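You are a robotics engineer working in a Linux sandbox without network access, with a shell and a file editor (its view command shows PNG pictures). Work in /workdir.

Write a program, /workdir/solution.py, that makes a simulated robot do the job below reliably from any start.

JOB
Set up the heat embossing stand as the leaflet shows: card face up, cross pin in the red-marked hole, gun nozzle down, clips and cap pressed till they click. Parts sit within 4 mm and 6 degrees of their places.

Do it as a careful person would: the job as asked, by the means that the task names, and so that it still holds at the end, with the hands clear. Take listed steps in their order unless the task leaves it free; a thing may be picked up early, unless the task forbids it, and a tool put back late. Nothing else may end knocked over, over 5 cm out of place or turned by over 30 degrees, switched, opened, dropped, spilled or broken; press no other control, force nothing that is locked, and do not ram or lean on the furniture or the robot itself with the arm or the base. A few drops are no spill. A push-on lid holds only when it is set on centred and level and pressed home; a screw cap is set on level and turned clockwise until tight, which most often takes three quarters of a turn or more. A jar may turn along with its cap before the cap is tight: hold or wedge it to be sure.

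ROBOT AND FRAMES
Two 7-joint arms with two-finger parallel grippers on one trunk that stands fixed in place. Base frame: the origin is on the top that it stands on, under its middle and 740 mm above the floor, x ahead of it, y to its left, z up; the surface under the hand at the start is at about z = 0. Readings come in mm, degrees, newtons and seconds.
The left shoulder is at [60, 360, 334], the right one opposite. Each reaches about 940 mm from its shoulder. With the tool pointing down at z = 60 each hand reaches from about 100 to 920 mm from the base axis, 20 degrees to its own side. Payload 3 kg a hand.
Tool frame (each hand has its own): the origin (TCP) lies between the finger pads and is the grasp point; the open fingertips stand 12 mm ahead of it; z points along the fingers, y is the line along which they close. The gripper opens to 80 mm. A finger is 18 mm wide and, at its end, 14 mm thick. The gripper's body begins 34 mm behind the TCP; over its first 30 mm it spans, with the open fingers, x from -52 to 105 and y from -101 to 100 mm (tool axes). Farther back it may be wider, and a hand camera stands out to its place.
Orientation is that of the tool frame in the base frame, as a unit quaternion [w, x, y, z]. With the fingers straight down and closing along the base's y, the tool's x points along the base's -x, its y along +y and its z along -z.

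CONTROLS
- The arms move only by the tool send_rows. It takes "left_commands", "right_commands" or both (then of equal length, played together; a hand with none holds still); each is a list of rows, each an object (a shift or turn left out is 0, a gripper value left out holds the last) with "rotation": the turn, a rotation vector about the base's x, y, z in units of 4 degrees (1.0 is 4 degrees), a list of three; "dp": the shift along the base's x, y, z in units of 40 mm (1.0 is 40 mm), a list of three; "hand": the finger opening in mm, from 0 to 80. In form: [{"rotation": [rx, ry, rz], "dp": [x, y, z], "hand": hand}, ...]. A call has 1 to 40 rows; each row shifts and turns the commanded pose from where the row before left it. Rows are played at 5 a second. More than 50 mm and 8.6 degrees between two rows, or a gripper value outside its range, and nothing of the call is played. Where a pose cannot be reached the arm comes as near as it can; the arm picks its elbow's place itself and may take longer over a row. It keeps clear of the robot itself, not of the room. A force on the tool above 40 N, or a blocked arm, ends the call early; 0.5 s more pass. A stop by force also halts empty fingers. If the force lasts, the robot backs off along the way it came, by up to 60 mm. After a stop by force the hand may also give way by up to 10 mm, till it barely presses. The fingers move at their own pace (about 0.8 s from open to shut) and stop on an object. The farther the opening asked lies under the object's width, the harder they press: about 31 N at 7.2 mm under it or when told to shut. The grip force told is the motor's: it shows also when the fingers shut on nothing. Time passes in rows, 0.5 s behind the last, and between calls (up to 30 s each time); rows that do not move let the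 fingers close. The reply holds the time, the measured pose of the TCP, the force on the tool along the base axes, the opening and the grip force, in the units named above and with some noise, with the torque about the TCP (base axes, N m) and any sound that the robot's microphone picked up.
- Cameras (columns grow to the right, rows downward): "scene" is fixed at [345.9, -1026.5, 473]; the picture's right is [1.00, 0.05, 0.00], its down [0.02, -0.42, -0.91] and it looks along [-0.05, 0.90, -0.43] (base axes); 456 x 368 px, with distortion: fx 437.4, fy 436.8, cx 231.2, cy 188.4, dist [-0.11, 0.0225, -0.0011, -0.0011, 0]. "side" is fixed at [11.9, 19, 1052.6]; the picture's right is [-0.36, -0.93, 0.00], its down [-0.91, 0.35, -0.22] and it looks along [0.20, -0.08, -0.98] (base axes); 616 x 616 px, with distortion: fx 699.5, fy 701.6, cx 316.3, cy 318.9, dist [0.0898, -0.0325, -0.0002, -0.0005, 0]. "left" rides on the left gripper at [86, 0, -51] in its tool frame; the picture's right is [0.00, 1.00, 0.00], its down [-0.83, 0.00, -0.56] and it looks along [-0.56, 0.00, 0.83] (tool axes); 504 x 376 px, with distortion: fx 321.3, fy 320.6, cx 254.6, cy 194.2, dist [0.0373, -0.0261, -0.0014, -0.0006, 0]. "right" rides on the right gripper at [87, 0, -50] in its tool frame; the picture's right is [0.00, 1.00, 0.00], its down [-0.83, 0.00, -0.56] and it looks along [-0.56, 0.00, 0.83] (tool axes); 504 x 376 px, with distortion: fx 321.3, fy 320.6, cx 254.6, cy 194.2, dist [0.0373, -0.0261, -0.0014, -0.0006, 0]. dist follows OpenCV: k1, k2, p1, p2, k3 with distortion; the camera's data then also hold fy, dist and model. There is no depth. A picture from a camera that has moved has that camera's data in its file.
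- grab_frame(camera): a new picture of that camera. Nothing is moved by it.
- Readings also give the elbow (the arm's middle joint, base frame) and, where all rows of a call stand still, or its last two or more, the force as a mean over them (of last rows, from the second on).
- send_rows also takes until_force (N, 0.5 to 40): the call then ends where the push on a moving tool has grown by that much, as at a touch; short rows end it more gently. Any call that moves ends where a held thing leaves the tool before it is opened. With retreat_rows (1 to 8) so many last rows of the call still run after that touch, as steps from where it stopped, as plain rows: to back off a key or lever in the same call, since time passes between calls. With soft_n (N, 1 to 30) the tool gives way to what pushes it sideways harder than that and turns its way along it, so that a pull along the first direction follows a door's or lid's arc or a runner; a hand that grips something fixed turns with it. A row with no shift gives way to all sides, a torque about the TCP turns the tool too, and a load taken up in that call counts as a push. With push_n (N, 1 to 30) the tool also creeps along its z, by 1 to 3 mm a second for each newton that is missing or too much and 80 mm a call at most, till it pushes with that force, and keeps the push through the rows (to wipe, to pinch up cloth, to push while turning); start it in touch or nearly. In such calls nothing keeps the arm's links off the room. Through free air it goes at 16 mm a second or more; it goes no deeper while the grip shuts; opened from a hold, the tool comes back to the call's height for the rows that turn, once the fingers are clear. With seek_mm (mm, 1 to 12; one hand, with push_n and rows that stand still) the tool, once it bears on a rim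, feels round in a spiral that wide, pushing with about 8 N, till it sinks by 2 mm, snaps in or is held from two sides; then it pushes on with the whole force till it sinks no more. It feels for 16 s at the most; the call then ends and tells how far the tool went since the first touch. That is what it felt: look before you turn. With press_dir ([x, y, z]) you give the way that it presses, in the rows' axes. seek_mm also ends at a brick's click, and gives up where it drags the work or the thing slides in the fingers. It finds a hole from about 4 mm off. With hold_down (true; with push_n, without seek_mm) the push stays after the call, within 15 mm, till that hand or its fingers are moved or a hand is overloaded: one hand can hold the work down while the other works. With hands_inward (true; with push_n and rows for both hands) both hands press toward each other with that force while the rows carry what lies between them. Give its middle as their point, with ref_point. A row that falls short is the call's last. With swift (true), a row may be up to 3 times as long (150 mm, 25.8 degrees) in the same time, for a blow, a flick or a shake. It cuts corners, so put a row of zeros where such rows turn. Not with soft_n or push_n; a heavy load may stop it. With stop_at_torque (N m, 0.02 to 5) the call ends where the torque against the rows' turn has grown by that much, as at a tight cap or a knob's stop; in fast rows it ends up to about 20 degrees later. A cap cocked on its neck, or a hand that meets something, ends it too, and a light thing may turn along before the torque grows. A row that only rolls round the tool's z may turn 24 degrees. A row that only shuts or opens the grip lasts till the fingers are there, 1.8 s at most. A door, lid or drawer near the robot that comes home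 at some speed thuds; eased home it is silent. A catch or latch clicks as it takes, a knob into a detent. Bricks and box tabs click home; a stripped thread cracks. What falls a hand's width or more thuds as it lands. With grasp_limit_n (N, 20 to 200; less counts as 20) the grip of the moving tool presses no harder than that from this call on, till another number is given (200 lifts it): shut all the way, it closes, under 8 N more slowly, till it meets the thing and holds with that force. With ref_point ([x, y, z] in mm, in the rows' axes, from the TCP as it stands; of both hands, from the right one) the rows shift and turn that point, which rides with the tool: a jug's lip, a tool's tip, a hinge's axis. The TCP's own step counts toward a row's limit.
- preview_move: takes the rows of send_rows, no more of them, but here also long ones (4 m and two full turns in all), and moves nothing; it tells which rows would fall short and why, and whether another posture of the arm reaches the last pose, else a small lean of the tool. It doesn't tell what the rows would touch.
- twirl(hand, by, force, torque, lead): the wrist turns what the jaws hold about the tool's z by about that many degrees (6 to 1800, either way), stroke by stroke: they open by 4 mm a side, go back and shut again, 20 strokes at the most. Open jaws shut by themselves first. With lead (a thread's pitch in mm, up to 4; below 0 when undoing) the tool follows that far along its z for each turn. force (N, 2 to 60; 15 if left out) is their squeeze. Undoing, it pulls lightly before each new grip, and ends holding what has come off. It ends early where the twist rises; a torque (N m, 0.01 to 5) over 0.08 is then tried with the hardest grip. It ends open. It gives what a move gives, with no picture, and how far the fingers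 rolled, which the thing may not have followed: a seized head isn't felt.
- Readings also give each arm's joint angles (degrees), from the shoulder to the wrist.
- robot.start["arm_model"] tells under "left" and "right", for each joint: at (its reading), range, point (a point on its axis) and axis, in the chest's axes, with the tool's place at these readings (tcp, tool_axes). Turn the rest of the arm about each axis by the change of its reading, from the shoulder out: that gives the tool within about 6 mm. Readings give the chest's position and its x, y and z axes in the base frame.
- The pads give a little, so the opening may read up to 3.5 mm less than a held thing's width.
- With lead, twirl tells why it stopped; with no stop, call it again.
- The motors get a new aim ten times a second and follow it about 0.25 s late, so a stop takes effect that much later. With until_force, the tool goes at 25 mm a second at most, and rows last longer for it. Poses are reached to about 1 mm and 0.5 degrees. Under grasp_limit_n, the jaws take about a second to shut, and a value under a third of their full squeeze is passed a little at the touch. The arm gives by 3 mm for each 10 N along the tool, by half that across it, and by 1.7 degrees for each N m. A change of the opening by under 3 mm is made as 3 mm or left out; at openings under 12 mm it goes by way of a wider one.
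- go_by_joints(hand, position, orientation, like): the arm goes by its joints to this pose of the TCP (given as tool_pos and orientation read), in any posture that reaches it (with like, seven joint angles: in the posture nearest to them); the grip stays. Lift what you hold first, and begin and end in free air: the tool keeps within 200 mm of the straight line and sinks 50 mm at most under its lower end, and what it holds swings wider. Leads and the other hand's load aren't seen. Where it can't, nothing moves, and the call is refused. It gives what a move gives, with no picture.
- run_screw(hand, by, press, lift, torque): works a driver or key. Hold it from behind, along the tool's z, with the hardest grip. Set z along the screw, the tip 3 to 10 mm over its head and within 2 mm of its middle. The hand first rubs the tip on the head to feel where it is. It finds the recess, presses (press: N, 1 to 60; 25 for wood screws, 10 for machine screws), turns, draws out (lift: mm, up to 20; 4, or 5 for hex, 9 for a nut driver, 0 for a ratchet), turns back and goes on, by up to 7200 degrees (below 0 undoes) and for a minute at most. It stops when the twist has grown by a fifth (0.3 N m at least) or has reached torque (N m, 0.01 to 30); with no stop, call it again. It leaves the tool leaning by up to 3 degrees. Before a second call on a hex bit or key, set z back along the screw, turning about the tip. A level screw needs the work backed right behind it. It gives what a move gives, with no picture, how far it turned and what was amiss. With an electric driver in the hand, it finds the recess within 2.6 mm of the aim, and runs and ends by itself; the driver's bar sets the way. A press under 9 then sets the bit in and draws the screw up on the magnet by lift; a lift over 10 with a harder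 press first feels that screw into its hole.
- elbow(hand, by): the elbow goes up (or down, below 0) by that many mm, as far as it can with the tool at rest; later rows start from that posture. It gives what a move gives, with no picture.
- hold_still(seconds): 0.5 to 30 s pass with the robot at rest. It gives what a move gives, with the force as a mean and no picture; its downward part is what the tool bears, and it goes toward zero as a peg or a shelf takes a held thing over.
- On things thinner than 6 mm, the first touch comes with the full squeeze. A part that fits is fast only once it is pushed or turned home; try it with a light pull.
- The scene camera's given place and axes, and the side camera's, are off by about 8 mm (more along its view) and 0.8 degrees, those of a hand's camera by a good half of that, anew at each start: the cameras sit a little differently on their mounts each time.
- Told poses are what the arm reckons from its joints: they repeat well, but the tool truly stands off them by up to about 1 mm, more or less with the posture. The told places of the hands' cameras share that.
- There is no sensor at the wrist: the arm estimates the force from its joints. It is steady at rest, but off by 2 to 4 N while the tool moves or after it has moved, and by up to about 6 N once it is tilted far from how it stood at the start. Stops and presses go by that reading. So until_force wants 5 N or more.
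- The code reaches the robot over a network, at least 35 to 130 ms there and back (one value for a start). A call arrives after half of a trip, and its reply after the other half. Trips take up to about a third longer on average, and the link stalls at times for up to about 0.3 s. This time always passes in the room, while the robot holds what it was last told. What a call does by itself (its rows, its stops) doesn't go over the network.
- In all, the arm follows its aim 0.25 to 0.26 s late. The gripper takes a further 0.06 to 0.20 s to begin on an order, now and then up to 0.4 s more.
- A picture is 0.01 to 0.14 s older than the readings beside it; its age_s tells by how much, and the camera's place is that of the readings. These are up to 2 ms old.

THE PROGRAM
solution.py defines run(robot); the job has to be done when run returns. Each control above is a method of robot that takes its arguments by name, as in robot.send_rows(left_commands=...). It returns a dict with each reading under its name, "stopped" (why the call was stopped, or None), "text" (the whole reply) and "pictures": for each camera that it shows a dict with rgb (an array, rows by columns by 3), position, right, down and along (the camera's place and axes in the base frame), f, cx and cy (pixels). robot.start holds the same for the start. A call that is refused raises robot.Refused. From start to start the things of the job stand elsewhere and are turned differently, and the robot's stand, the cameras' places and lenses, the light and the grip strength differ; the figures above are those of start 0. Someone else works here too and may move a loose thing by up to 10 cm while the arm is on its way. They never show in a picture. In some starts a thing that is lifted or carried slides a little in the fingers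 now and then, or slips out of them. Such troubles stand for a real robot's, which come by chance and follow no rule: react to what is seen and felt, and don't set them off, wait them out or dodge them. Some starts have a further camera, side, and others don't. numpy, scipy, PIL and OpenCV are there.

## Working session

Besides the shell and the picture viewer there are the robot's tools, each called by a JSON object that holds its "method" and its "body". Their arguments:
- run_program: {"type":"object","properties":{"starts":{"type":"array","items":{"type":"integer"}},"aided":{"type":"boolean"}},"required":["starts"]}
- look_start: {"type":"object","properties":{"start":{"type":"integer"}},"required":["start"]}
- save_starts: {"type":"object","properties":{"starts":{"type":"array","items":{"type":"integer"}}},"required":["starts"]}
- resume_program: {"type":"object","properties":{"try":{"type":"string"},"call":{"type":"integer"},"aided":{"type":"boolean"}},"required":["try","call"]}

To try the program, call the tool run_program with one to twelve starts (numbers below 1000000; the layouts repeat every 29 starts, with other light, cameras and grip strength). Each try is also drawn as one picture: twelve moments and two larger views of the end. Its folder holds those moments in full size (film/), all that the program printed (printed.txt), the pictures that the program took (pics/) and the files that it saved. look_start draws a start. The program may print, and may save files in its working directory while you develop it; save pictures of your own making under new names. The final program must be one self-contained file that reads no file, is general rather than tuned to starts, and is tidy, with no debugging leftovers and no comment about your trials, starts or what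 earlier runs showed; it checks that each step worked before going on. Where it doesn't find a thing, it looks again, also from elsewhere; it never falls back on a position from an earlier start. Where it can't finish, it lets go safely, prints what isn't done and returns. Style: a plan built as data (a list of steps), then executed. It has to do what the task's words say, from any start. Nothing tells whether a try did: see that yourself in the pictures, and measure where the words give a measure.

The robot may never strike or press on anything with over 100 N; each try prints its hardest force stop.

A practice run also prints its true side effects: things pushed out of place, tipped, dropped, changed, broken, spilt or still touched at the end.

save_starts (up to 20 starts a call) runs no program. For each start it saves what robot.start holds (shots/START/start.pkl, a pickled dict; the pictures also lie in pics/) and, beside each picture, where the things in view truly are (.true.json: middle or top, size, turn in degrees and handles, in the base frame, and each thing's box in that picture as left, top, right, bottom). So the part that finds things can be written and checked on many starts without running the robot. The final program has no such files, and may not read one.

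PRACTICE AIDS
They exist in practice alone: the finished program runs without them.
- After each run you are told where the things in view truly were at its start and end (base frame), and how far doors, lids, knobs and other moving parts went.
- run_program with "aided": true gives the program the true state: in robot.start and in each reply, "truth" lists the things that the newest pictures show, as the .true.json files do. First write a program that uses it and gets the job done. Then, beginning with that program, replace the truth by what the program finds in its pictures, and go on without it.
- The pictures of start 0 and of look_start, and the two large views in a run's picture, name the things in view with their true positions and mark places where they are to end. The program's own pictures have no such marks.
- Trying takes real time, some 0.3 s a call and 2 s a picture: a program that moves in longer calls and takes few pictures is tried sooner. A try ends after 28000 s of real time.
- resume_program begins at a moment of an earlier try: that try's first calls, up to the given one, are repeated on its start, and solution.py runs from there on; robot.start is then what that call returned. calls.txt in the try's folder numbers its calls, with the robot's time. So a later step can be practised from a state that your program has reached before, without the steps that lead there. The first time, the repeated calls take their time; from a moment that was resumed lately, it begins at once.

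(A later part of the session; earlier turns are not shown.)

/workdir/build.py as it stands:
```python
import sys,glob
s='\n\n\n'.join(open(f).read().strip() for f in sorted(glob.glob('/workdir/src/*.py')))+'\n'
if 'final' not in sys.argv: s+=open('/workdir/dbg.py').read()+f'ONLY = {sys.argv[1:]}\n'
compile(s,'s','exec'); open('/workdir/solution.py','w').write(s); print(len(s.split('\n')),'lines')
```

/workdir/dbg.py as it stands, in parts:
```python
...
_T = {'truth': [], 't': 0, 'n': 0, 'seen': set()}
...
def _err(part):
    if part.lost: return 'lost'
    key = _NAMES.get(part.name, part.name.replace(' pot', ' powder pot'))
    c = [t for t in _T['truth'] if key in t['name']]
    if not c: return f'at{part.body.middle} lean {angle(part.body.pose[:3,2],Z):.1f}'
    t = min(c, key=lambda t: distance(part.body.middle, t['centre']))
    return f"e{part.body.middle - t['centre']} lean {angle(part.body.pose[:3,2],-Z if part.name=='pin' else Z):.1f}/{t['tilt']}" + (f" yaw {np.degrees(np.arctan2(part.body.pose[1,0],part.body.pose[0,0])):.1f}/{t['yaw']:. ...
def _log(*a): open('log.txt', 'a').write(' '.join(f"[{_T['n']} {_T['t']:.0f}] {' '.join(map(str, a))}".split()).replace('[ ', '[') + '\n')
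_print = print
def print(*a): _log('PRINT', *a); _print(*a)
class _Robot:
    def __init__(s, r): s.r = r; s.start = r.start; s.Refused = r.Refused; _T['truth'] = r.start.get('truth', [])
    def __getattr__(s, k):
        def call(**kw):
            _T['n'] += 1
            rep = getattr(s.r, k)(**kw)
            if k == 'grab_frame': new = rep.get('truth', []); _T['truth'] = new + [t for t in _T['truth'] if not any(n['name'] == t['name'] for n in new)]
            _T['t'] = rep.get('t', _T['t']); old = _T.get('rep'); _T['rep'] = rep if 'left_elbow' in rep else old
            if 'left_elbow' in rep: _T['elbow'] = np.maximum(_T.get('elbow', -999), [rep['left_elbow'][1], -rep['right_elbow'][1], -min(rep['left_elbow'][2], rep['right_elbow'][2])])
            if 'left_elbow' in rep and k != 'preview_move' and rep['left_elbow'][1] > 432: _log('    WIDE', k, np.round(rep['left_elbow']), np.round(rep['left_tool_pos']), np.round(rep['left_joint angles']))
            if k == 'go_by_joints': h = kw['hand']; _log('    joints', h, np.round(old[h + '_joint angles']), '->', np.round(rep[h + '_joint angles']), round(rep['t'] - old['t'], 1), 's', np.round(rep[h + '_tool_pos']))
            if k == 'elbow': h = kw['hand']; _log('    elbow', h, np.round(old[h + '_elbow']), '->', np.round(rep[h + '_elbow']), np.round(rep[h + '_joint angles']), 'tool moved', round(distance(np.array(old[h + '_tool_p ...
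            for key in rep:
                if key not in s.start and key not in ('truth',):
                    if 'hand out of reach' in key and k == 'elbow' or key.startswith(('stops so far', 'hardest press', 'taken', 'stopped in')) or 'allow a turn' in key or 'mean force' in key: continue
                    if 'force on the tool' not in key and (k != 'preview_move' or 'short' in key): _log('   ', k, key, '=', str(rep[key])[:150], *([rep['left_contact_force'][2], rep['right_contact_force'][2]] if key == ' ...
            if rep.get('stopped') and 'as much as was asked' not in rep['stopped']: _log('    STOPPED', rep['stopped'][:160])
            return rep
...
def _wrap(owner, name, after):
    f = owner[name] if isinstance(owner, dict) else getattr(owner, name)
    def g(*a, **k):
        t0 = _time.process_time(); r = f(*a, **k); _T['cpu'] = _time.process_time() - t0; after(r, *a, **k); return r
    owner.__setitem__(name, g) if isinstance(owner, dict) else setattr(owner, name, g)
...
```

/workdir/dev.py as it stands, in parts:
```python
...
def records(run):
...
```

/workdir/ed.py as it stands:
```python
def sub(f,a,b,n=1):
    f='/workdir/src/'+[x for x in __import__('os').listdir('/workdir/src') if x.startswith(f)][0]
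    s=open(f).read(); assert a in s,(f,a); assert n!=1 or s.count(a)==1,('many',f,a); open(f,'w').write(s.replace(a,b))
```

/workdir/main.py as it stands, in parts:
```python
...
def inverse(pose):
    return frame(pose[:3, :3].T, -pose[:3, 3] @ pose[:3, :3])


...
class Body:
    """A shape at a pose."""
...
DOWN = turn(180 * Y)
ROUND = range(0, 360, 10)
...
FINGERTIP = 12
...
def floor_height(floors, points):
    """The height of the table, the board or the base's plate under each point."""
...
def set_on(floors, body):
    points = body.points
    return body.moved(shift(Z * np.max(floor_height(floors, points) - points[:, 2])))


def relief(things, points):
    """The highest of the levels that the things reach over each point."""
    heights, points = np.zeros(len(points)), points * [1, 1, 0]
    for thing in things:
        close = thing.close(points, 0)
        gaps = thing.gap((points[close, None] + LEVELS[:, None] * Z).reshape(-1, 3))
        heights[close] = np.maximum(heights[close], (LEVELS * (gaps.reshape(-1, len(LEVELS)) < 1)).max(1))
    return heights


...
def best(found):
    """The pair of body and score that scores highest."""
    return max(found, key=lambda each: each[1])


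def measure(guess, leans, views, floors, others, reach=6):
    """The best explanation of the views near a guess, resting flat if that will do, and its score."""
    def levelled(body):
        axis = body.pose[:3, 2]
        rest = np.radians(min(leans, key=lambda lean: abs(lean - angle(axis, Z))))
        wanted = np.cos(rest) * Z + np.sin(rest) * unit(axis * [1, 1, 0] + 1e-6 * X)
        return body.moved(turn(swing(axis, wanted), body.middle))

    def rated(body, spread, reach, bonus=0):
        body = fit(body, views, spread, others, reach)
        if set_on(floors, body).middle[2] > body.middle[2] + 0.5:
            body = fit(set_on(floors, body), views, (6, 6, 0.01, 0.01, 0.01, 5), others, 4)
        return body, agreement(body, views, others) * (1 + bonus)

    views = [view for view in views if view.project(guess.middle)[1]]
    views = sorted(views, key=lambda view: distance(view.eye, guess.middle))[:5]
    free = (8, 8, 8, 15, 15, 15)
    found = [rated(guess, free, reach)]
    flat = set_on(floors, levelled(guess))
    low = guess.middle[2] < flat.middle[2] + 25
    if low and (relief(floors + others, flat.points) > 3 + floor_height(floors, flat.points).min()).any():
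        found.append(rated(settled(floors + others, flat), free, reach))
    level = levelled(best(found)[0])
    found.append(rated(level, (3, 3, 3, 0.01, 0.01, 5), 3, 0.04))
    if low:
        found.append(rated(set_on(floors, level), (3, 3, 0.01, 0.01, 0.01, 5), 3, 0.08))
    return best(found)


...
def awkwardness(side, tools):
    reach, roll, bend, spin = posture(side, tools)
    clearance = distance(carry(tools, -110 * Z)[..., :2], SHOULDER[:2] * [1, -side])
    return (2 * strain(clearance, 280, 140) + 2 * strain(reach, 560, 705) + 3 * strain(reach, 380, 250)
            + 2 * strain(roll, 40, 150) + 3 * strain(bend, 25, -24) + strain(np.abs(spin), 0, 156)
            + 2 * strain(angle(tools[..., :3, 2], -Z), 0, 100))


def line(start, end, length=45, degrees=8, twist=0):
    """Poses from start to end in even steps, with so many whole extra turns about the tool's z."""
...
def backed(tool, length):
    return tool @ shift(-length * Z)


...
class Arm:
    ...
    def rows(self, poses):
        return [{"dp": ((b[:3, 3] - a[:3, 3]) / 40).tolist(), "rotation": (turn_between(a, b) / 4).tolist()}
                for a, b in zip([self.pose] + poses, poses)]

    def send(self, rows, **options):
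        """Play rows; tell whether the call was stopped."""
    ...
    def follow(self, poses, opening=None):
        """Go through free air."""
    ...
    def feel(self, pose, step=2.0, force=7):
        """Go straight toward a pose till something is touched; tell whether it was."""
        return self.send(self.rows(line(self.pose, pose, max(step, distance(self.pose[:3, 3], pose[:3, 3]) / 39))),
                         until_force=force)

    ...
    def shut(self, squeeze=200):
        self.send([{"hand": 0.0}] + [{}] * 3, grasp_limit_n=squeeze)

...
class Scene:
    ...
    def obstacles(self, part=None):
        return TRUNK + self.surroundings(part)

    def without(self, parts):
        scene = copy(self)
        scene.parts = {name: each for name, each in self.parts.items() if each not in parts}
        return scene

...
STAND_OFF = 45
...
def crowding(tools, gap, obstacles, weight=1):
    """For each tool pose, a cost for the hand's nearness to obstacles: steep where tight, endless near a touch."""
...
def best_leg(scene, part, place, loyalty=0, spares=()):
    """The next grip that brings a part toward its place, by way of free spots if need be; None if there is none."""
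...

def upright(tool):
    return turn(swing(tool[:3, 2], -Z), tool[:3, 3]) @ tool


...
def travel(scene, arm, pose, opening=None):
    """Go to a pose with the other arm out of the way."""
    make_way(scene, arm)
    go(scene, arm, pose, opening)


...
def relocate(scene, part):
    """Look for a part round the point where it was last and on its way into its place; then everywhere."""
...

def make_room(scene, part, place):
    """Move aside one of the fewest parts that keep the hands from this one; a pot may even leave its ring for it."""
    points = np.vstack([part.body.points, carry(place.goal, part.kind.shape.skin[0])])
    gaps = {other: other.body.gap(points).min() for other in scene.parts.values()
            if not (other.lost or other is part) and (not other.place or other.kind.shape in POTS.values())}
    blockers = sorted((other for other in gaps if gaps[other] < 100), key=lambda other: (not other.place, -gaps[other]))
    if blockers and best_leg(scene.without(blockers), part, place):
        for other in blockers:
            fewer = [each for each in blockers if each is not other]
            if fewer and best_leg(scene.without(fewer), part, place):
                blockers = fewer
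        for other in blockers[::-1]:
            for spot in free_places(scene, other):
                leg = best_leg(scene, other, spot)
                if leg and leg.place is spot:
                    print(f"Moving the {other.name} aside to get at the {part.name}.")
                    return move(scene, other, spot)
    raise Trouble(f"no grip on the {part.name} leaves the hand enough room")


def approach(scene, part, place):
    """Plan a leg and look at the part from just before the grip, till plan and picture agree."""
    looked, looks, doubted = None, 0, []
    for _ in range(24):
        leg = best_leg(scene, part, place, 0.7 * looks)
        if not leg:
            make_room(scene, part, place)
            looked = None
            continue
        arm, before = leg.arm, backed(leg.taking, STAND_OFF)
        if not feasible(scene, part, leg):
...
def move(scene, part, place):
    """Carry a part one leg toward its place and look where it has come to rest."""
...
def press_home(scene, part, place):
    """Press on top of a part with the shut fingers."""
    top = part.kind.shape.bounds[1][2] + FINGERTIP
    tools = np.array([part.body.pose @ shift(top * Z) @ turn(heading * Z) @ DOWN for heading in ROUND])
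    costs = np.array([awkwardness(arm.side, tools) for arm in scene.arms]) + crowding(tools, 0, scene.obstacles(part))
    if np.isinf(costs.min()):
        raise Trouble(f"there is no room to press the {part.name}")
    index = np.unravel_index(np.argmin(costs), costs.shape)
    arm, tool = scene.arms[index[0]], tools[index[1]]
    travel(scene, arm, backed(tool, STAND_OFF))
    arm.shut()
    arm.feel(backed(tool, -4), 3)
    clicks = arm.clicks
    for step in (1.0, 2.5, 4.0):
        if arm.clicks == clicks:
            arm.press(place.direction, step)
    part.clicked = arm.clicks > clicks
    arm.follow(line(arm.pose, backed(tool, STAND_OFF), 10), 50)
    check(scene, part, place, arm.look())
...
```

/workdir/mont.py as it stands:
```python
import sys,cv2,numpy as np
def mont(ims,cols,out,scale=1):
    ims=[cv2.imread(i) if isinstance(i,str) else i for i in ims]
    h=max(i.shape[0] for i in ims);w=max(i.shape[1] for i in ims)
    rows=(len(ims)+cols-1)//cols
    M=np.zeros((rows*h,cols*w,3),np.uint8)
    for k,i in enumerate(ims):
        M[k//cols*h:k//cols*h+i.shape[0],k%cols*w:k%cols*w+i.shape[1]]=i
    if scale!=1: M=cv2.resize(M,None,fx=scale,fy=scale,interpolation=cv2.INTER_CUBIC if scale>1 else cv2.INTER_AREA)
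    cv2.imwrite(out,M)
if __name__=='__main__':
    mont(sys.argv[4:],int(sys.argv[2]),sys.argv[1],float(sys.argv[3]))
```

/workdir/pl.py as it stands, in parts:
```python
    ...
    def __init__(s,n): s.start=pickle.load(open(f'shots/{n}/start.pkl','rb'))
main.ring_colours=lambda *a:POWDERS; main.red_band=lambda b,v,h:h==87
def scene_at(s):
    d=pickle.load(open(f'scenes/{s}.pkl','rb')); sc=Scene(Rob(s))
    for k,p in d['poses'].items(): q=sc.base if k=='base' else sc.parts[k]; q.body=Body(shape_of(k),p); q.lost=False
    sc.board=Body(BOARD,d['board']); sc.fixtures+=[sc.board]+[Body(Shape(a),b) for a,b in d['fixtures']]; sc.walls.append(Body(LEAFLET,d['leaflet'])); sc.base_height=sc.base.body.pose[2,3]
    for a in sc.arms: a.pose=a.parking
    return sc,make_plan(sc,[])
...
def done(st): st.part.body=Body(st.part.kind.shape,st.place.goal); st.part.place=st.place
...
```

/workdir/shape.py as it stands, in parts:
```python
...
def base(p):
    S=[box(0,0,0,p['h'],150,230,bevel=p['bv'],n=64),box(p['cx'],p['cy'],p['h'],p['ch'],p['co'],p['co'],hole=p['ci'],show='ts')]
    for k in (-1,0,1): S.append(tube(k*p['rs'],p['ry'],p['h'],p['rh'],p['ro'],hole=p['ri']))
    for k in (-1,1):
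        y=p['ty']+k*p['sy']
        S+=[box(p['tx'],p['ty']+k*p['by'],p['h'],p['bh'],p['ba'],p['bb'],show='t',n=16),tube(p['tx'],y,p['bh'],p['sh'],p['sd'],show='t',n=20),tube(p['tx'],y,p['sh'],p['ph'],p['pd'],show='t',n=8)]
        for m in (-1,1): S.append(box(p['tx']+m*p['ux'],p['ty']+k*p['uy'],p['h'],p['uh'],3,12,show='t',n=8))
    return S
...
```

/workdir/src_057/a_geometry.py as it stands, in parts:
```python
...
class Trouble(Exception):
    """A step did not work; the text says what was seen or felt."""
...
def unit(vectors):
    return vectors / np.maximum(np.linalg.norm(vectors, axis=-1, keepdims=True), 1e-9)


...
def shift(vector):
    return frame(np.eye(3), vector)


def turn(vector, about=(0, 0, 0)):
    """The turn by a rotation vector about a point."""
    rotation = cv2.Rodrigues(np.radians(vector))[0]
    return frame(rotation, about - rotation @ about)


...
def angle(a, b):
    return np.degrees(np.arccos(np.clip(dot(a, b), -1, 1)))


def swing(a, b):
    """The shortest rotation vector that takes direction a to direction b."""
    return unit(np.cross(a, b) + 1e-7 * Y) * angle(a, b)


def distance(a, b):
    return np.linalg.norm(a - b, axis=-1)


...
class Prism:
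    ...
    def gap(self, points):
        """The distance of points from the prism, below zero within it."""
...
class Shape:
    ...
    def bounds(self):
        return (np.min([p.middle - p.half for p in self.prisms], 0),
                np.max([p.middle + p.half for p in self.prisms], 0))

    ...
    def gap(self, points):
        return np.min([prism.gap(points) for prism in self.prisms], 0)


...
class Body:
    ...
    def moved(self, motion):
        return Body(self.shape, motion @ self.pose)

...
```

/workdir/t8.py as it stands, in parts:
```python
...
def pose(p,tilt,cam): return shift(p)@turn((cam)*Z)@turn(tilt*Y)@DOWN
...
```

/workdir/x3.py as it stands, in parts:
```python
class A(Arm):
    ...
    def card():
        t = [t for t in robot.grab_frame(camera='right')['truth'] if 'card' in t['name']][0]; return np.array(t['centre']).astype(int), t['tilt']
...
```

```bash
cd /workdir; python3 - <<'E'
from ed import sub
sub('d','''def measure(guess, leans, views, floors, others, reach=6):
    """The best explanation of the views near a guess, resting flat if that will do, and its score."""
    def levelled(body):
        axis = body.pose[:3, 2]
        rest = np.radians(min(leans, key=lambda lean: abs(lean - angle(axis, Z))))
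        wanted = np.cos(rest) * Z + np.sin(rest) * unit(axis * [1, 1, 0] + 1e-6 * X)
        return body.moved(turn(swing(axis, wanted), body.middle))

    def rated(''','''def measure(guess, leans, views, floors, others, reach=6):
    """The best explanation of the views near a guess, resting flat if that will do, and its score."""
    def rated(''')
sub('d','set_on(floors, levelled(guess))','set_on(floors, levelled(guess, leans))')
sub('d','level = levelled(best(found)[0])','level = levelled(best(found)[0], leans)')
sub('d','''def relief(things, points):''','''def levelled(body, leans):
    """The body tipped to the nearest of the leans at which it can lie."""
    axis = body.pose[:3, 2]
    rest = np.radians(min(leans, key=lambda lean: abs(lean - angle(axis, Z))))
    wanted = np.cos(rest) * Z + np.sin(rest) * unit(axis * [1, 1, 0] + 1e-6 * X)
    return body.moved(turn(swing(axis, wanted), body.middle))


def relief(things, points):''')
sub('g','''def upright(tool):''','''def open_ground(scene, part, place):
    """The part where a short, straight drag past all else would leave it fit to be gripped; None if none does."""
    floors, things, start = scene.floors(part), scene.obstacles(part), part.body
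    flat = levelled(start, part.kind.lies)

    def clearance(points):
        return min(thing.gap(points).min() for thing in things)

    goals, least = {}, min(clearance(start.points + 2 * Z), 1) - 1
    for heading in range(0, 360, 15):
        for length in range(5, 96, 5):
            stroke = turn(heading * Z)[:3, 0] * length
            if clearance(start.points + stroke + 2 * Z) < least:
                break
            goal = set_on(floors, flat.moved(shift(stroke)))
            if length % 15 == 0 and np.ptp(floor_height(floors, goal.points)) == 0:
                space = min(thing.gap(goal.points).min() for thing in things if thing not in (TABLE, scene.board))
                goals[goal] = 0.2 * length - min(space, 30)
    return next((goal for goal in sorted(goals, key=goals.get)[:6]
                 if best_leg(scene.without([part]), replace(part, body=goal), place)), None)


def upright(tool):''')
sub('h','''def make_room(scene, part, place):
    """Move aside one of the fewest parts that keep the hands from this one; a pot may even leave its ring for it."""
''','''def touch(scene, part, spot, stroke=np.zeros(3)):
    """Set the shut fingertips on a spot of a part, with room for the hand to go on by a stroke; tell which arm."""
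    tools = np.array([spot @ shift(FINGERTIP * Z) @ turn(heading * Z) @ DOWN for heading in ROUND])
    costs = sum(np.array([awkwardness(arm.side, poses) for arm in scene.arms])
                + crowding(poses, 0, scene.obstacles(part)) for poses in (tools, shift(stroke) @ tools))
    if np.isinf(costs.min()):
        raise Trouble(f"there is no room to put the fingers on the {part.name}")
    index = np.unravel_index(np.argmin(costs), costs.shape)
    arm, tool = scene.arms[index[0]], tools[index[1]]
    travel(scene, arm, backed(tool, STAND_OFF))
    arm.shut()
    arm.feel(backed(tool, -4), 3)
    return arm


def drag(scene, part, goal):
    """Draw a part along its floor with the fingertips on its top, and find where it has come to lie."""
    print(f"Drawing the {part.name} out to where it can be gripped.")
    middle, points = part.body.middle, part.body.points
    top = points[distance(points[:, :2], middle[:2]) < 15, 2].max()
    stroke = (goal.middle - middle) * [1, 1, 0]
    arm = touch(scene, part, shift([*middle[:2], top]), stroke)
    arm.send(arm.rows(line(arm.pose, shift(stroke) @ arm.pose, 2.5)), push_n=8)
    arm.follow(line(arm.pose, backed(arm.pose, STAND_OFF), 10))
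    part.body = goal
    relocate(scene, part)


def move_aside(scene, part, place, way_out):
    """Move one of the fewest parts that bar this one's way out, even a pot from its ring; tell whether one was."""
''')
sub('h','''    if blockers and best_leg(scene.without(blockers), part, place):''','''    if blockers and way_out(scene.without(blockers), part, place):''')
sub('h','''            if fewer and best_leg(scene.without(fewer), part, place):''','''            if fewer and way_out(scene.without(fewer), part, place):''')
sub('h','''                    return move(scene, other, spot)
    raise Trouble(f"no grip on the {part.name} leaves the hand enough room")
''','''                    move(scene, other, spot)
                    return True
    return False


def make_room(scene, part, place):
    """Get room for a grip: move another part aside, or drag this one out, or clear the way for that."""
    if not move_aside(scene, part, place, best_leg):
        goal = open_ground(scene, part, place)
        if goal:
            drag(scene, part, goal)
        elif not move_aside(scene, part, place, open_ground):
            raise Trouble(f"no grip on the {part.name} leaves the hand enough room")
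''')
sub('h','''    top = part.kind.shape.bounds[1][2] + FINGERTIP
    tools = np.array([part.body.pose @ shift(top * Z) @ turn(heading * Z) @ DOWN for heading in ROUND])
    costs = np.array([awkwardness(arm.side, tools) for arm in scene.arms]) + crowding(tools, 0, scene.obstacles(part))
    if np.isinf(costs.min()):
        raise Trouble(f"there is no room to press the {part.name}")
    index = np.unravel_index(np.argmin(costs), costs.shape)
    arm, tool = scene.arms[index[0]], tools[index[1]]
    travel(scene, arm, backed(tool, STAND_OFF))
    arm.shut()
    arm.feel(backed(tool, -4), 3)
    clicks = arm.clicks
''','''    arm = touch(scene, part, part.body.pose @ shift(part.kind.shape.bounds[1][2] * Z))
    clicks = arm.clicks
''')
sub('h','''    arm.follow(line(arm.pose, backed(tool, STAND_OFF), 10), 50)''','''    arm.follow(line(arm.pose, backed(arm.pose, STAND_OFF), 10), 50)''')
E
sed -n 228,312p src/a_geometry.py; sed -i 's/main.red_band=lambda b,v,h:h==87/main.red_hole=lambda sc:87/' pl.py
```

```text
    tangents = np.cross(normals, Z)
    shares = np.tile([-0.36, -0.12, 0.12, 0.36], 6)[:, None]
    return middle + radius * (normals + shares * tangents), tangents, np.full(len(normals), False)


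@dataclass(eq=False)
class Shape:
    """Prisms, and the edges of what is printed on them."""
    prisms: list
    marks: tuple = ()

    @cached_property
    def bounds(self):
        return (np.min([p.middle - p.half for p in self.prisms], 0),
                np.max([p.middle + p.half for p in self.prisms], 0))

    @cached_property
    def middle(self):
        return np.mean(self.bounds, 0)

    @cached_property
    def radius(self):
        return distance(*self.bounds) / 2

    @cached_property
    def step(self):
        return 1.5 + self.radius / 25

    @cached_property
    def skin(self):
        """Points on the surface and the paint at each."""
        skins = [(prism.skin(2 * self.step), prism.paint) for prism in self.prisms]
        return (np.vstack([points for points, _ in skins]),
                np.concatenate([[paint or ""] * len(points) for points, paint in skins]))

    def contour(self, eye):
        found = [edge for prism in self.prisms for edge in prism.contour(eye, self.step)]
        return [np.concatenate(column) for column in zip(*found, *self.marks)]

    def hides(self, points, eye, grow):
        return np.any([prism.hides(points, eye, grow) for prism in self.prisms], 0)

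    def gap(self, points):
        return np.min([prism.gap(points) for prism in self.prisms], 0)


@dataclass(eq=False)
class Body:
    """A shape at a pose."""
    shape: Shape
    pose: np.ndarray

    @cached_property
    def middle(self):
        return carry(self.pose, self.shape.middle)

    @cached_property
    def half(self):
        """How far the body may reach from its middle along each axis."""
        return np.abs(self.pose[:3, :3]) @ np.ptp(self.shape.bounds, axis=0) / 2

    @cached_property
    def points(self):
        return carry(self.pose, self.shape.skin[0])

    def moved(self, motion):
        return Body(self.shape, motion @ self.pose)

    def hides(self, points, eye, grow):
        back = inverse(self.pose)
        return self.shape.hides(carry(back, points), carry(back, eye), grow)

    def gap(self, points):
        """The distance of points from the body, below zero within it."""
        return self.shape.gap(carry(inverse(self.pose), points))

    def close(self, points, reach):
        """The indices of the points that may lie within reach of the body."""
        middle, half = self.middle, self.half + reach
        found = np.flatnonzero(points[:, 2] < middle[2] + half[2])
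        for axis in (1, 0):
            found = found[np.abs(points[found, axis] - middle[axis]) < half[axis]]
        return found
```

```bash
cd /workdir; cat > dr.py <<'E'
from pl import *
rec,view=records('059_start186'); sc,plan=scene_at(186%29); r=rec[-1]
for k,b in r['bodies'].items(): (sc.base if k=='base' else sc.parts[k]).body=b
done(plan[0]); st=plan[1]; card=st.part
t=time.time(); print(best_leg(sc,card,st.place),time.time()-t)
t=time.time(); g=open_ground(sc,card,st.place); print(g and g.middle-card.body.middle,time.time()-t)
t=time.time(); g=open_ground(sc.without([sc.parts['gold pot']]),card,st.place); print(g and g.middle-card.body.middle,time.time()-t)
main.move=lambda sc,o,spot: (print('move',o.name,spot.goal[:3,3]),setattr(o,'body',Body(o.kind.shape,spot.goal)))
main.drag=lambda sc,p,g: print('drag',g.middle-p.body.middle)
for _ in range(2): t=time.time(); make_room(sc,card,st.place); print(time.time()-t)
E
export OMP_NUM_THREADS=1 OPENBLAS_NUM_THREADS=1; python3 dr.py
```

```text
None 0.10073423385620117
None 0.1579148769378662
[-45.    0.   -9.8] 0.6586399078369141
Moving the gold pot aside to get at the card.
move gold pot [ 331.27 -540.1     9.  ]
3.5016257762908936
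drag [-45.    0.   -9.8]
0.7754507064819336
```

```bash
cd /workdir; cat >> dbg.py <<'E'
PLANT = {"card": 3, "tile": 1}
_put = put
def put(scene, part, leg):
    key = part.name.split()[-1]
    if not (PLANT.get(key) and leg.place.host): return _put(scene, part, leg)
    PLANT[key] -= 1; arm = leg.arm; rng = _T.setdefault('prng', np.random.default_rng(int(abs(arm.robot.start['left_tool_pos'][1]) * 10)))
    for _ in range(30):
        side = rng.integers(5); out = rng.uniform(-5, 32) if key in ('card', 'tile') else rng.uniform(0, 20)
        x, y, yaw = [(-75 - out, rng.uniform(-100, 100), 0), (-75 - out, rng.uniform(-100, 100), 0), (rng.uniform(-60, 40), 115 + out, 90), (75 + out, rng.uniform(-100, 100), 0), (rng.uniform(-50, 20), rng.uniform(-60, 100), rng.uniform(-40, 40))][side]
        pose = scene.base.body.pose @ shift([x, y, 50]) @ turn((yaw * rng.choice([1, -1]) + rng.normal() * 8) * Z) @ inverse(leg.place.goal) @ shift(leg.place.goal[:3, 3] - leg.place.goal[:3, 3]) @ leg.leaving
        try: travel(scene, arm, pose); break
        except Trouble as e:
            if not arm.load: raise
    _log('PRINT plant', key, round(x), round(y), yaw)
    arm.load = None; arm.send([{'hand': arm.gap + 6}, {}, {}, {}]); arm.load = part; arm.shut()
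    return _put(scene, part, leg)
_wrap(globals(), 'drag', lambda r, sc, p, g: _log('PRINT dragged', p.name, 'off goal', p.body.middle - g.middle, _err(p)))
E
python3 build.py tile card
```

```text
2332 lines
```

{"method": "run_program", "body": {"starts": [186,192,193,194,195,196], "aided": true}}

```text
start 186: the program ran to its end; ended at 291 s after 203 calls; force stops 0; side effects: none; picture: runs/060_start186/film.png
truly, at the start (base frame, mm): gold powder pot middle [298.0, -107.0, 28.0], turned -70.0 degrees; copper powder pot middle [182.0, -308.0, 17.0], turned -87.0 degrees; silver powder pot middle [248.0, -224.0, 28.0], turned 170.0 degrees; white tile middle [495.0, 57.0, 13.0], turned 179.0 degrees; powdered card middle [380.0, 105.0, 20.0], turned -90.0 degrees; square column middle [490.0, -15.0, 88.0], turned -90.0 degrees; cross pin middle [406.0, -388.0, 18.0], turned 152.0 degrees; holder arm middle [372.0, -5.0, 25.0], turned -90.0 degrees; cordless heat gun middle [496.0, -460.0, 32.0], turned -180.0 degrees; red clip middle [177.0, 85.0, 9.0], turned -76.0 degrees; red clip middle [291.0, 106.0, 18.0], turned -73.0 degrees; column cap middle [324.0, -218.0, 17.0], turned 0.0 degrees; heat stand leaflet middle [679.0, -175.0, 133.0], turned -92.0 degrees; stand base middle [430.0, -200.0, 31.0], turned -90.0 degrees; purple project board middle [385.0, -200.0, 16.0], turned -90.0 degrees; patterned paper pad middle [665.0, 440.0, 5.0], turned -83.0 degrees
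truly, at the end (base frame, mm): gold powder pot middle [298.0, -107.0, 28.0], turned -70.0 degrees; copper powder pot middle [182.0, -308.0, 17.0], turned -87.0 degrees; silver powder pot middle [248.0, -224.0, 28.0], turned 170.0 degrees; white tile middle [402.0, -165.0, 27.0], turned -90.0 degrees; powdered card middle [533.0, -178.0, 16.0], turned -85.0 degrees; square column middle [490.0, -15.0, 88.0], turned -90.0 degrees; cross pin middle [406.0, -388.0, 18.0], turned 153.0 degrees; holder arm middle [372.0, -5.0, 25.0], turned -90.0 degrees; cordless heat gun middle [496.0, -460.0, 32.0], turned -180.0 degrees; red clip middle [177.0, 85.0, 9.0], turned -76.0 degrees; red clip middle [291.0, 106.0, 18.0], turned -73.0 degrees; column cap middle [324.0, -218.0, 17.0], turned 0.0 degrees; heat stand leaflet middle [679.0, -175.0, 133.0], turned -92.0 degrees
Trying again, as the tile has left the fingers.
Trying again, as the card has left the fingers.
Trying again, as no grip on the card leaves the hand enough room.
Trying again, as no grip on the card leaves the hand enough room.
Trying again, as no grip on the card leaves the hand enough room.
Trying again, as no grip on the card leaves the hand enough room.
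Trying again, as no grip on the card leaves the hand enough room.
Trying again, as no grip on the card leaves the hand enough room.
Trying again, as no grip on the card leaves the hand enough room.
Stopping, as the card could not be brought to its place.
Not done: lay the card face up on the tile

start 192: the program ran to its end; ended at 509 s after 331 calls; force stops 0; side effects: none; picture: runs/060_start192/film.png
truly, at the start (base frame, mm): gold powder pot middle [282.0, -141.0, 28.0], turned 27.0 degrees; copper powder pot middle [197.0, -168.0, 19.0], turned 154.0 degrees; silver powder pot middle [272.0, -205.0, 28.0], turned 13.0 degrees; white tile middle [504.0, 280.0, 13.0], turned -22.0 degrees; powdered card middle [380.0, 205.0, 20.0], turned -90.0 degrees; square column middle [490.0, 85.0, 88.0], turned -90.0 degrees; cross pin middle [405.0, -288.0, 18.0], turned 152.0 degrees; holder arm middle [372.0, 95.0, 25.0], turned -90.0 degrees; cordless heat gun middle [496.0, -360.0, 32.0], turned -180.0 degrees; red clip middle [171.0, 237.0, 9.0], turned 16.0 degrees; red clip middle [285.0, 191.0, 18.0], turned 47.0 degrees; column cap middle [213.0, 43.0, 14.0], turned -144.0 degrees; heat stand leaflet middle [669.0, -22.0, 133.0], turned -91.0 degrees; stand base middle [430.0, -100.0, 31.0], turned -90.0 degrees; napkin middle [431.0, 461.0, 27.0], its own corners [[329.0, 567.0, 45.0], [367.0, 430.0, 0.0], [522.0, 365.0, 8.0], [581.0, 446.0, 15.0]], 23% lying open; purple project board middle [385.0, -100.0, 16.0], turned -90.0 degrees
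truly, at the end (base frame, mm): gold powder pot middle [282.0, -141.0, 28.0], turned 27.0 degrees; copper powder pot middle [197.0, -168.0, 19.0], turned 154.0 degrees; silver powder pot middle [272.0, -205.0, 28.0], turned 13.0 degrees; white tile middle [402.0, -65.0, 27.0], turned -90.0 degrees; powdered card middle [526.0, -125.0, 18.0], turned -96.0 degrees; square column middle [490.0, 85.0, 88.0], turned -90.0 degrees; cross pin middle [405.0, -288.0, 18.0], turned 156.0 degrees; holder arm middle [329.0, -441.0, 25.0], turned 0.0 degrees; cordless heat gun middle [495.0, -360.0, 32.0], turned -180.0 degrees; red clip middle [171.0, 237.0, 9.0], turned 16.0 degrees; red clip middle [285.0, 191.0, 18.0], turned 47.0 degrees; column cap middle [213.0, 43.0, 14.0], turned -144.0 degrees
Trying again, as the tile has left the fingers.
Drawing the tile out to where it can be gripped.
Trying again, as the card has left the fingers.
Moving the holder aside to get at the card.
Trying again, as the hand touched something on its way to the holder.
Moving the holder aside to get at the card.
Drawing the card out to where it can be gripped.
Trying again, as the card has left the fingers.
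Trying again, as the card has left the fingers.
Trying again, as no grip on the card leaves the hand enough room.
Trying again, as no grip on the card leaves the hand enough room.
Trying again, as no grip on the card leaves the hand enough room.
Trying again, as no grip on the card leaves the hand enough room.
Stopping, as the card could not be brought to its place.
Not done: lay the card face up on the tile

start 193: the program ran to its end; ended at 655 s after 403 calls; force stops 1, the hardest at 40 N; side effects: none; picture: runs/060_start193/film.png
truly, at the start (base frame, mm): gold powder pot middle [248.0, -182.0, 28.0], turned -160.0 degrees; copper powder pot middle [134.0, -74.0, 17.0], turned -104.0 degrees; silver powder pot middle [132.0, -198.0, 17.0], turned 85.0 degrees; white tile middle [513.0, 122.0, 11.0], turned -166.0 degrees; powdered card middle [330.0, 155.0, 20.0], turned -90.0 degrees; square column middle [440.0, 35.0, 88.0], turned -90.0 degrees; cross pin middle [356.0, -338.0, 18.0], turned 152.0 degrees; holder arm middle [322.0, 45.0, 25.0], turned -90.0 degrees; cordless heat gun middle [446.0, -410.0, 32.0], turned -180.0 degrees; red clip middle [210.0, 174.0, 18.0], turned 28.0 degrees; red clip middle [210.0, 63.0, 18.0], turned -62.0 degrees; column cap middle [208.0, -17.0, 17.0], turned 39.0 degrees; heat stand leaflet middle [615.0, -153.0, 133.0], turned -90.0 degrees; stand base middle [380.0, -150.0, 31.0], turned -90.0 degrees; purple project board middle [335.0, -150.0, 16.0], turned -90.0 degrees
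truly, at the end (base frame, mm): gold powder pot middle [280.0, -490.0, 28.0], turned 110.0 degrees; copper powder pot middle [134.0, -74.0, 17.0], turned -104.0 degrees; silver powder pot middle [132.0, -198.0, 17.0], turned 85.0 degrees; white tile middle [352.0, -115.0, 27.0], turned -90.0 degrees; powdered card middle [467.0, -194.0, 22.0], turned -81.0 degrees; square column middle [440.0, 35.0, 88.0], turned -90.0 degrees; cross pin middle [355.0, -338.0, 18.0], turned 158.0 degrees; holder arm middle [321.0, 45.0, 25.0], turned -90.0 degrees; cordless heat gun middle [446.0, -410.0, 32.0], turned -180.0 degrees; red clip middle [210.0, 174.0, 18.0], turned 28.0 degrees; red clip middle [210.0, 63.0, 18.0], turned -62.0 degrees; column cap middle [208.0, -17.0, 17.0], turned 39.0 degrees; heat stand leaflet middle [616.0, -153.0, 133.0], turned -90.0 degrees
Trying again, as the tile has left the fingers.
Moving the gold pot aside to get at the tile.
Drawing the tile out to where it can be gripped.
Drawing the tile out to where it can be gripped.
Trying again, as the card has left the fingers.
Drawing the card out to where it can be gripped.
Drawing the card out to where it can be gripped.
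Trying again, as the card has left the fingers.
Drawing the card out to where it can be gripped.
Drawing the card out to where it can be gripped.
Trying again, as the card has left the fingers.
Trying again, as no grip on the card leaves the hand enough room.
Trying again, as no grip on the card leaves the hand enough room.
Trying again, as no grip on the card leaves the hand enough room.
Trying again, as no grip on the card leaves the hand enough room.
Trying again, as no grip on the card leaves the hand enough room.
Stopping, as the card could not be brought to its place.
Not done: lay the card face up on the tile

start 194: the program ran to its end; ended at 433 s after 294 calls; force stops 0; side effects: none; picture: runs/060_start194/film.png
truly, at the start (base frame, mm): gold powder pot middle [247.0, 1.0, 28.0], turned -119.0 degrees; copper powder pot middle [151.0, -23.0, 23.0], turned 22.0 degrees; silver powder pot middle [188.0, -87.0, 28.0], turned -44.0 degrees; white tile middle [472.0, 291.0, 13.0], turned -125.0 degrees; powdered card middle [330.0, 255.0, 20.0], turned -90.0 degrees; square column middle [440.0, 135.0, 88.0], turned -90.0 degrees; cross pin middle [356.0, -238.0, 18.0], turned 152.0 degrees; holder arm middle [321.0, 145.0, 25.0], turned -90.0 degrees; cordless heat gun middle [446.0, -310.0, 32.0], turned -180.0 degrees; red clip middle [215.0, 262.0, 18.0], turned -57.0 degrees; red clip middle [117.0, 164.0, 9.0], turned 180.0 degrees; column cap middle [102.0, 79.0, 8.0], turned 9.0 degrees; heat stand leaflet middle [615.0, -50.0, 133.0], turned -90.0 degrees; stand base middle [380.0, -50.0, 31.0], turned -90.0 degrees; napkin middle [380.0, 511.0, 27.0], its own corners [[279.0, 617.0, 45.0], [317.0, 480.0, 0.0],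 [472.0, 416.0, 8.0], [531.0, 497.0, 15.0]], 23% lying open; purple project board middle [335.0, -50.0, 16.0], turned -90.0 degrees
truly, at the end (base frame, mm): gold powder pot middle [247.0, 1.0, 28.0], turned -119.0 degrees; copper powder pot middle [151.0, -24.0, 23.0], turned 22.0 degrees; silver powder pot middle [188.0, -87.0, 28.0], turned -44.0 degrees; white tile middle [352.0, -14.0, 27.0], turned -90.0 degrees; powdered card middle [352.0, -16.0, 33.0], turned -90.0 degrees; square column middle [440.0, 135.0, 88.0], turned -90.0 degrees; cross pin middle [355.0, -238.0, 18.0], turned 155.0 degrees; holder arm middle [321.0, 145.0, 25.0], turned -90.0 degrees; cordless heat gun middle [446.0, -310.0, 32.0], turned -180.0 degrees; red clip middle [215.0, 262.0, 18.0], turned -57.0 degrees; red clip middle [117.0, 164.0, 9.0], turned 180.0 degrees; column cap middle [102.0, 79.0, 8.0], turned 9.0 degrees
Trying again, as the tile has left the fingers.
Trying again, as the card has left the fingers.
Trying again, as the card has left the fingers.
Trying again, as the card has left the fingers.
Drawing the card out to where it can be gripped.
Drawing the card out to where it can be gripped.
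The stand is set up.

start 195: the program ran to its end; ended at 625 s after 405 calls; force stops 0; side effects: none; picture: runs/060_start195/film.png
truly, at the start (base frame, mm): gold powder pot middle [178.0, 1.0, 19.0], turned -77.0 degrees; copper powder pot middle [305.0, -32.0, 28.0], turned 110.0 degrees; silver powder pot middle [289.0, -159.0, 28.0], turned 159.0 degrees; white tile middle [560.0, 245.0, 11.0], turned -117.0 degrees; powdered card middle [380.0, 205.0, 20.0], turned -90.0 degrees; square column middle [490.0, 85.0, 88.0], turned -90.0 degrees; cross pin middle [406.0, -288.0, 18.0], turned 152.0 degrees; holder arm middle [372.0, 95.0, 25.0], turned -90.0 degrees; cordless heat gun middle [496.0, -360.0, 32.0], turned -180.0 degrees; red clip middle [258.0, 203.0, 18.0], turned -123.0 degrees; red clip middle [297.0, 338.0, 9.0], turned 13.0 degrees; column cap middle [308.0, 26.0, 17.0], turned 2.0 degrees; heat stand leaflet middle [677.0, -112.0, 133.0], turned -91.0 degrees; napkin middle [431.0, 461.0, 27.0], its own corners [[329.0, 567.0, 45.0], [367.0, 430.0, 0.0], [522.0, 366.0, 8.0], [581.0, 447.0, 15.0]], 23% lying open; stand base middle [430.0, -100.0, 31.0], turned -90.0 degrees; purple project board middle [385.0, -100.0, 16.0], turned -90.0 degrees
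truly, at the end (base frame, mm): gold powder pot middle [178.0, 1.0, 19.0], turned -77.0 degrees; copper powder pot middle [330.0, -441.0, 28.0], turned -30.0 degrees; silver powder pot middle [289.0, -159.0, 28.0], turned 159.0 degrees; white tile middle [402.0, -65.0, 29.0], turned -89.0 degrees; powdered card middle [401.0, -65.0, 34.0], turned -90.0 degrees; square column middle [490.0, 85.0, 88.0], turned -90.0 degrees; cross pin middle [405.0, -288.0, 18.0], turned 162.0 degrees; holder arm middle [270.0, -290.0, 25.0], turned -90.0 degrees; cordless heat gun middle [496.0, -360.0, 32.0], turned -180.0 degrees; red clip middle [258.0, 203.0, 18.0], turned -123.0 degrees; red clip middle [297.0, 338.0, 9.0], turned 13.0 degrees; column cap middle [308.0, 26.0, 17.0], turned 2.0 degrees
Trying again, as the tile has left the fingers.
Trying again, as the card has left the fingers.
Trying again, as the card has left the fingers.
Moving the copper pot aside to get at the card.
Drawing the card out to where it can be gripped.
Trying again, as the card has left the fingers.
Moving the holder aside to get at the card.
Drawing the card out to where it can be gripped.
Drawing the card out to where it can be gripped.
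Drawing the card out to where it can be gripped.
The stand is set up.

start 196: the program ran to its end; ended at 402 s after 287 calls; force stops 0; side effects: none; picture: runs/060_start196/film.png
truly, at the start (base frame, mm): gold powder pot middle [126.0, -38.0, 17.0], turned -90.0 degrees; copper powder pot middle [128.0, -159.0, 19.0], turned -79.0 degrees; silver powder pot middle [201.0, 53.0, 28.0], turned 169.0 degrees; white tile middle [469.0, 310.0, 13.0], turned -69.0 degrees; powdered card middle [330.0, 255.0, 20.0], turned -90.0 degrees; square column middle [440.0, 135.0, 88.0], turned -90.0 degrees; cross pin middle [355.0, -238.0, 18.0], turned 152.0 degrees; holder arm middle [322.0, 145.0, 25.0], turned -90.0 degrees; cordless heat gun middle [446.0, -310.0, 32.0], turned -180.0 degrees; red clip middle [213.0, 206.0, 18.0], turned -67.0 degrees; red clip middle [184.0, 329.0, 18.0], turned -65.0 degrees; column cap middle [204.0, 132.0, 17.0], turned 33.0 degrees; heat stand leaflet middle [629.0, 37.0, 133.0], turned -90.0 degrees; napkin middle [381.0, 511.0, 27.0], its own corners [[279.0, 617.0, 45.0], [317.0, 480.0, 0.0], [472.0, 415.0, 8.0], [531.0, 496.0, 15.0]], 23% lying open; stand base middle [380.0, -50.0, 31.0], turned -90.0 degrees; teal ribbon reel middle [670.0, -550.0, 10.0], turned 90.0 degrees
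truly, at the end (base frame, mm): gold powder pot middle [126.0, -38.0, 17.0], turned -90.0 degrees; copper powder pot middle [128.0, -159.0, 19.0], turned -79.0 degrees; silver powder pot middle [202.0, 53.0, 28.0], turned 169.0 degrees; white tile middle [353.0, -15.0, 27.0], turned -90.0 degrees; powdered card middle [352.0, -15.0, 33.0], turned -90.0 degrees; square column middle [440.0, 135.0, 88.0], turned -90.0 degrees; cross pin middle [355.0, -238.0, 18.0], turned 157.0 degrees; holder arm middle [322.0, 145.0, 25.0], turned -90.0 degrees; cordless heat gun middle [446.0, -310.0, 32.0], turned -180.0 degrees; red clip middle [213.0, 206.0, 18.0], turned -68.0 degrees; red clip middle [184.0, 329.0, 18.0], turned -65.0 degrees; column cap middle [204.0, 132.0, 17.0], turned 33.0 degrees
Trying again, as the tile has left the fingers.
Trying again, as the card has left the fingers.
Drawing the card out to where it can be gripped.
Trying again, as the card has left the fingers.
Trying again, as the card has left the fingers.
The stand is set up.
```

```bash
cd /workdir; for s in 186 192 193 194 195 196; do echo "== $s"; grep -E "plant|dragged|STOPPED.*force|find (card|tile)|EXC|touched" runs/060_start$s/log.txt | tail -n +3 | cut -c1-150; done
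```

```text
== 186
[71 111] PRINT plant tile 15 -40 32.10781130944841
[91 138] find tile e[0. -0.4 0.1] lean 11.9/12 yaw 17.0/-72
[130 192] PRINT plant card 102 22 0
[150 218] find card e[-0.2 -0.4 -0.9] lean 16.5/17 yaw 5.4/-85
== 192
[68 104] PRINT plant tile -96 80 0
[86 129] find tile e[-0.1 -0.6 -0.4] lean 16.2/16 yaw 179.3/-91
[107 178] find tile e[-0. -0.8 -0. ] lean 0.0/0 yaw 176.9/-93
[107 178] PRINT dragged tile off goal [11.6 -6.8 -0. ] e[-0. -0.8 -0. ] lean 0.0/0 yaw 176.9/-93
[149 237] PRINT plant card -43 144 90
[165 260] find card e[-0.2 -0.1 -1.3] lean 13.6/13 yaw 88.0/-2
[179 282] PRINT Trying again, as the hand touched something on its way to the holder.
[234 369] find card e[0. -0.5 -0.5] lean 0.0/0 yaw 91.3/1
[234 369] PRINT dragged card off goal [0.2 -3. -0. ] e[0. -0.5 -0.5] lean 0.0/0 yaw 91.3/1
[268 417] find card e[-0.2 -0.4 -0.8] lean 22.5/22 yaw 26.3/-67
[285 446] PRINT plant card 95 -26 0
[303 471] find card e[0.3 0.3 -1.6] lean 16.4/17 yaw -6.7/-96
== 193
[71 114] PRINT plant tile -92 4 0
[87 136] find tile e[-0.7 0.1 -0.6] lean 18.7/19 yaw -179.5/-89
[134 232] find tile e[-1.5 0.3 -0. ] lean 0.0/0 yaw 177.2/-93
[134 232] PRINT dragged tile off goal [15.7 -9.5 -0. ] e[-1.5 0.3 -0. ] lean 0.0/0 yaw 177.2/-93
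[152 269] find tile e[-1.3 1.1 -0. ] lean 0.0/0 yaw 176.7/-93
[152 269] PRINT dragged tile off goal [3.2 -0.2 -0. ] e[-1.3 1.1 -0. ] lean 0.0/0 yaw 176.7/-93
[195 333] PRINT plant card -78 -98 0
[215 360] find card e[-0.6 -0.2 1.2] lean 34.6/34 yaw 7.5/-82
[234 396] find card e[-0.9 0.9 -0.5] lean 0.0/0 yaw 9.1/-80
[234 396] PRINT dragged card off goal [22.7 -11.5 -0. ] e[-0.9 0.9 -0.5] lean 0.0/0 yaw 9.1/-80
[253 429] find card e[-1.2 1.6 -0.5] lean 0.0/0 yaw 9.0/-81
[253 429] PRINT dragged card off goal [4.9 -4.5 -0. ] e[-1.2 1.6 -0.5] lean 0.0/0 yaw 9.0/-81
[268 445] PRINT plant card -82 65 0
[284 467] find card e[-1.7 0.8 1. ] lean 21.8/21 yaw 0.3/-90
[303 504] find card e[-0.4 0.5 -0.5] lean 0.0/0 yaw -0.1/-90
[303 504] PRINT dragged card off goal [17.3 9.7 -0. ] e[-0.4 0.5 -0.5] lean 0.0/0 yaw -0.1/-90
[322 538] find card e[-0.6 1.2 -0.5] lean 0.0/0 yaw -0.2/-90
[322 538] PRINT dragged card off goal [3.8 -0.3 -0. ] e[-0.6 1.2 -0.5] lean 0.0/0 yaw -0.2/-90
[337 558] STOPPED stopped in row 11 (left hand): the force on the tool passed its limit at 40 N (the readings are from after the stop); the commanded 
[339 559] PRINT plant card 84 -46 0
[360 588] find card e[-0.6 0.2 0.1] lean 25.1/25 yaw 9.4/-81
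== 194
[70 106] PRINT plant tile -36 -23 13.007149124174838
[86 127] find tile e[-1.2 -0.9 0.8] lean 16.0/16 yaw 24.4/-67
[129 182] PRINT plant card -27 25 23.4638830177272
[149 212] find card e[0.3 -1.2 -1. ] lean 8.9/8 yaw 25.2/-65
[163 229] PRINT plant card -25 -51 -3.1616384541606237
[183 258] find card e[-1.3 -0.2 -2.5] lean 7.0/9 yaw -7.3/-98
[200 290] PRINT plant card -89 -29 0
[216 311] find card e[-2. -0.9 1.2] lean 20.0/17 yaw -8.8/-98
[234 345] find card e[-1.5 -0.1 -0.5] lean 0.0/0 yaw -3.2/-93
[234 345] PRINT dragged card off goal [19.5 12.2 -0. ] e[-1.5 -0.1 -0.5] lean 0.0/0 yaw -3.2/-93
[252 375] find card e[-1.2 -0.9 -0.5] lean 0.0/0 yaw -3.1/-93
[252 375] PRINT dragged card off goal [3.3 -0.8 0. ] e[-1.2 -0.9 -0.5] lean 0.0/0 yaw -3.1/-93
== 195
[68 100] PRINT plant tile -34 133 90
[88 129] find tile e[0.4 -1.5 0.4] lean 15.4/15 yaw 96.5/-174
[133 199] PRINT plant card -102 34 0
[153 226] find card e[0.9 -0.1 -0.1] lean 18.3/19 yaw 3.4/-89
[170 250] PRINT plant card -83 27 0
[186 270] find card e[-0.2 -1.7 -0.2] lean 23.6/24 yaw -11.6/-101
[237 351] find card e[1.3 -1.2 -0.5] lean 0.0/0 yaw 2.1/-88
[237 351] PRINT dragged card off goal [11.5 -7. -0. ] e[1.3 -1.2 -0.5] lean 0.0/0 yaw 2.1/-88
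[254 377] PRINT plant card 32 119 90
[274 404] find card e[-0. -0.1 -0.2] lean 23.1/22 yaw 98.2/7
[321 493] find card e[0.1 -0. -0.4] lean 15.8/16 yaw 103.1/12
[321 493] PRINT dragged card off goal [66. -34. 9.1] e[0.1 -0. -0.4] lean 15.8/16 yaw 103.1/12
[340 530] find card e[0.8 -0.6 -0.5] lean 0.0/0 yaw 89.9/0
[340 530] PRINT dragged card off goal [18.6 -3.9 -0. ] e[0.8 -0.6 -0.5] lean 0.0/0 yaw 89.9/0
[358 564] find card e[0.6 -0.4 -0.5] lean 0.0/0 yaw 89.6/0
[358 564] PRINT dragged card off goal [-2.2 -5.8 -0. ] e[0.6 -0.4 -0.5] lean 0.0/0 yaw 89.6/0
== 196
[69 102] PRINT plant tile -89 60 0
[90 131] find tile e[0.1 -0.3 0.4] lean 16.4/15 yaw 170.7/-99
[138 195] PRINT plant card -106 -81 0
[156 218] find card e[0. 0.3 -1. ] lean 13.2/12 yaw 10.8/-80
[175 252] find card e[0.8 1.3 -0.5] lean 0.0/0 yaw 7.9/-81
[175 252] PRINT dragged card off goal [17.8 -1. -0. ] e[0.8 1.3 -0.5] lean 0.0/0 yaw 7.9/-81
[190 270] PRINT plant card -107 93 0
[209 295] find card e[-0.2 -0.4 -0.5] lean 0.0/0 yaw 2.3/-88
[224 311] PRINT plant card -12 -27 3.835583574508412
[244 339] find card e[-0.3 0.1 -1.6] lean 19.6/20 yaw -17.7/-106
```

```bash
cd /workdir; grep -v "find [^t]" runs/060_start195/log.txt | sed -n 2,22p | cut -c1-170; python3 mont.py v/s.png 3 1 $(for s in 186 192 193; do ls runs/060_start$s/pics/*.png | sort -V | tail -2; done)
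```

```text
[54 51] leg tile left [561. 245. 21.] tilt 10 cam 63 -> [402. -66. 36.] tilt 0 cam 90 2.0s
[60 88] refine tile e[0.1 -0.9 -0.3] lean 9.5/9 yaw 151.7/-117 0.80 13
[60 88] leg tile left [562. 244. 21.] tilt 9 cam 62 -> [402. -66. 37.] tilt 0 cam 90 1.9s
[66 96] shut 55.4 [4. 32. 8. 126. -5. 32. -103.] [471. 2. 33. -107.]
[68 100] PRINT plant tile -34 133 90
[72 107] PRINT Trying again, as the tile has left the fingers.
[88 129] track base e[0.9 -1.5 -0.5] lean 0.0/0 yaw 0.3/-90 0.63 |
[88 129] find tile e[0.4 -1.5 0.4] lean 15.4/15 yaw 96.5/-174
[88 129] leg tile right [377. 36. 35.] tilt 15 cam -174 -> [403. -85. 40.] tilt 0 cam -90 1.7s
[96 144] refine tile e[-1.3 -0.5 0.2] lean 15.5/15 yaw 96.4/-174 0.54 1
[96 144] leg tile right [384. 38. 34.] tilt 15 cam -174 -> [403. -77. 40.] tilt 0 cam -90 1.8s
[102 157] shut 55.2 [33. 32. 19. 123. -31. 43. 70.] [478. 11. 40. 54.]
[105 162] elbow right [239. -306. 601.] -> [223. -282. 606.] [17. 19. 18. 146. -21. 16. -35.] tool moved 0.2
[107 162] load tile e[-0.2 0.8 -2.3] lean 0.4/1 yaw -179.7/-90 0.84
[107 162] track base e[1. -0.4 -1.2] lean 0.0/0 yaw 0.2/-90 0.45 |
[109 166] settle [0.1 -0.2 0.1] [17. 19. 18. 146. -21. 17. -35.] [365. 0. 17. -50.]
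[110 167] feel touch [0.3 0.1 10.9] F [-0.6, 1.0, 0.7] gap 55.2
[111 172] wiggle [403.8 -76.8 47.7] [0.3, 2.4, -1.6]
[112 173] feel touch [-0.6 0. 5.6] F [-0.9, 0.8, 0.3] gap 55.2
[113 178] wiggle [402.7 -76.7 44.1] [-2.6, 4.6, 3.2]
[114 179] feel touch [0.2 0. 3.6] F [0.2, 1.1, -0.9] gap 55.2
```

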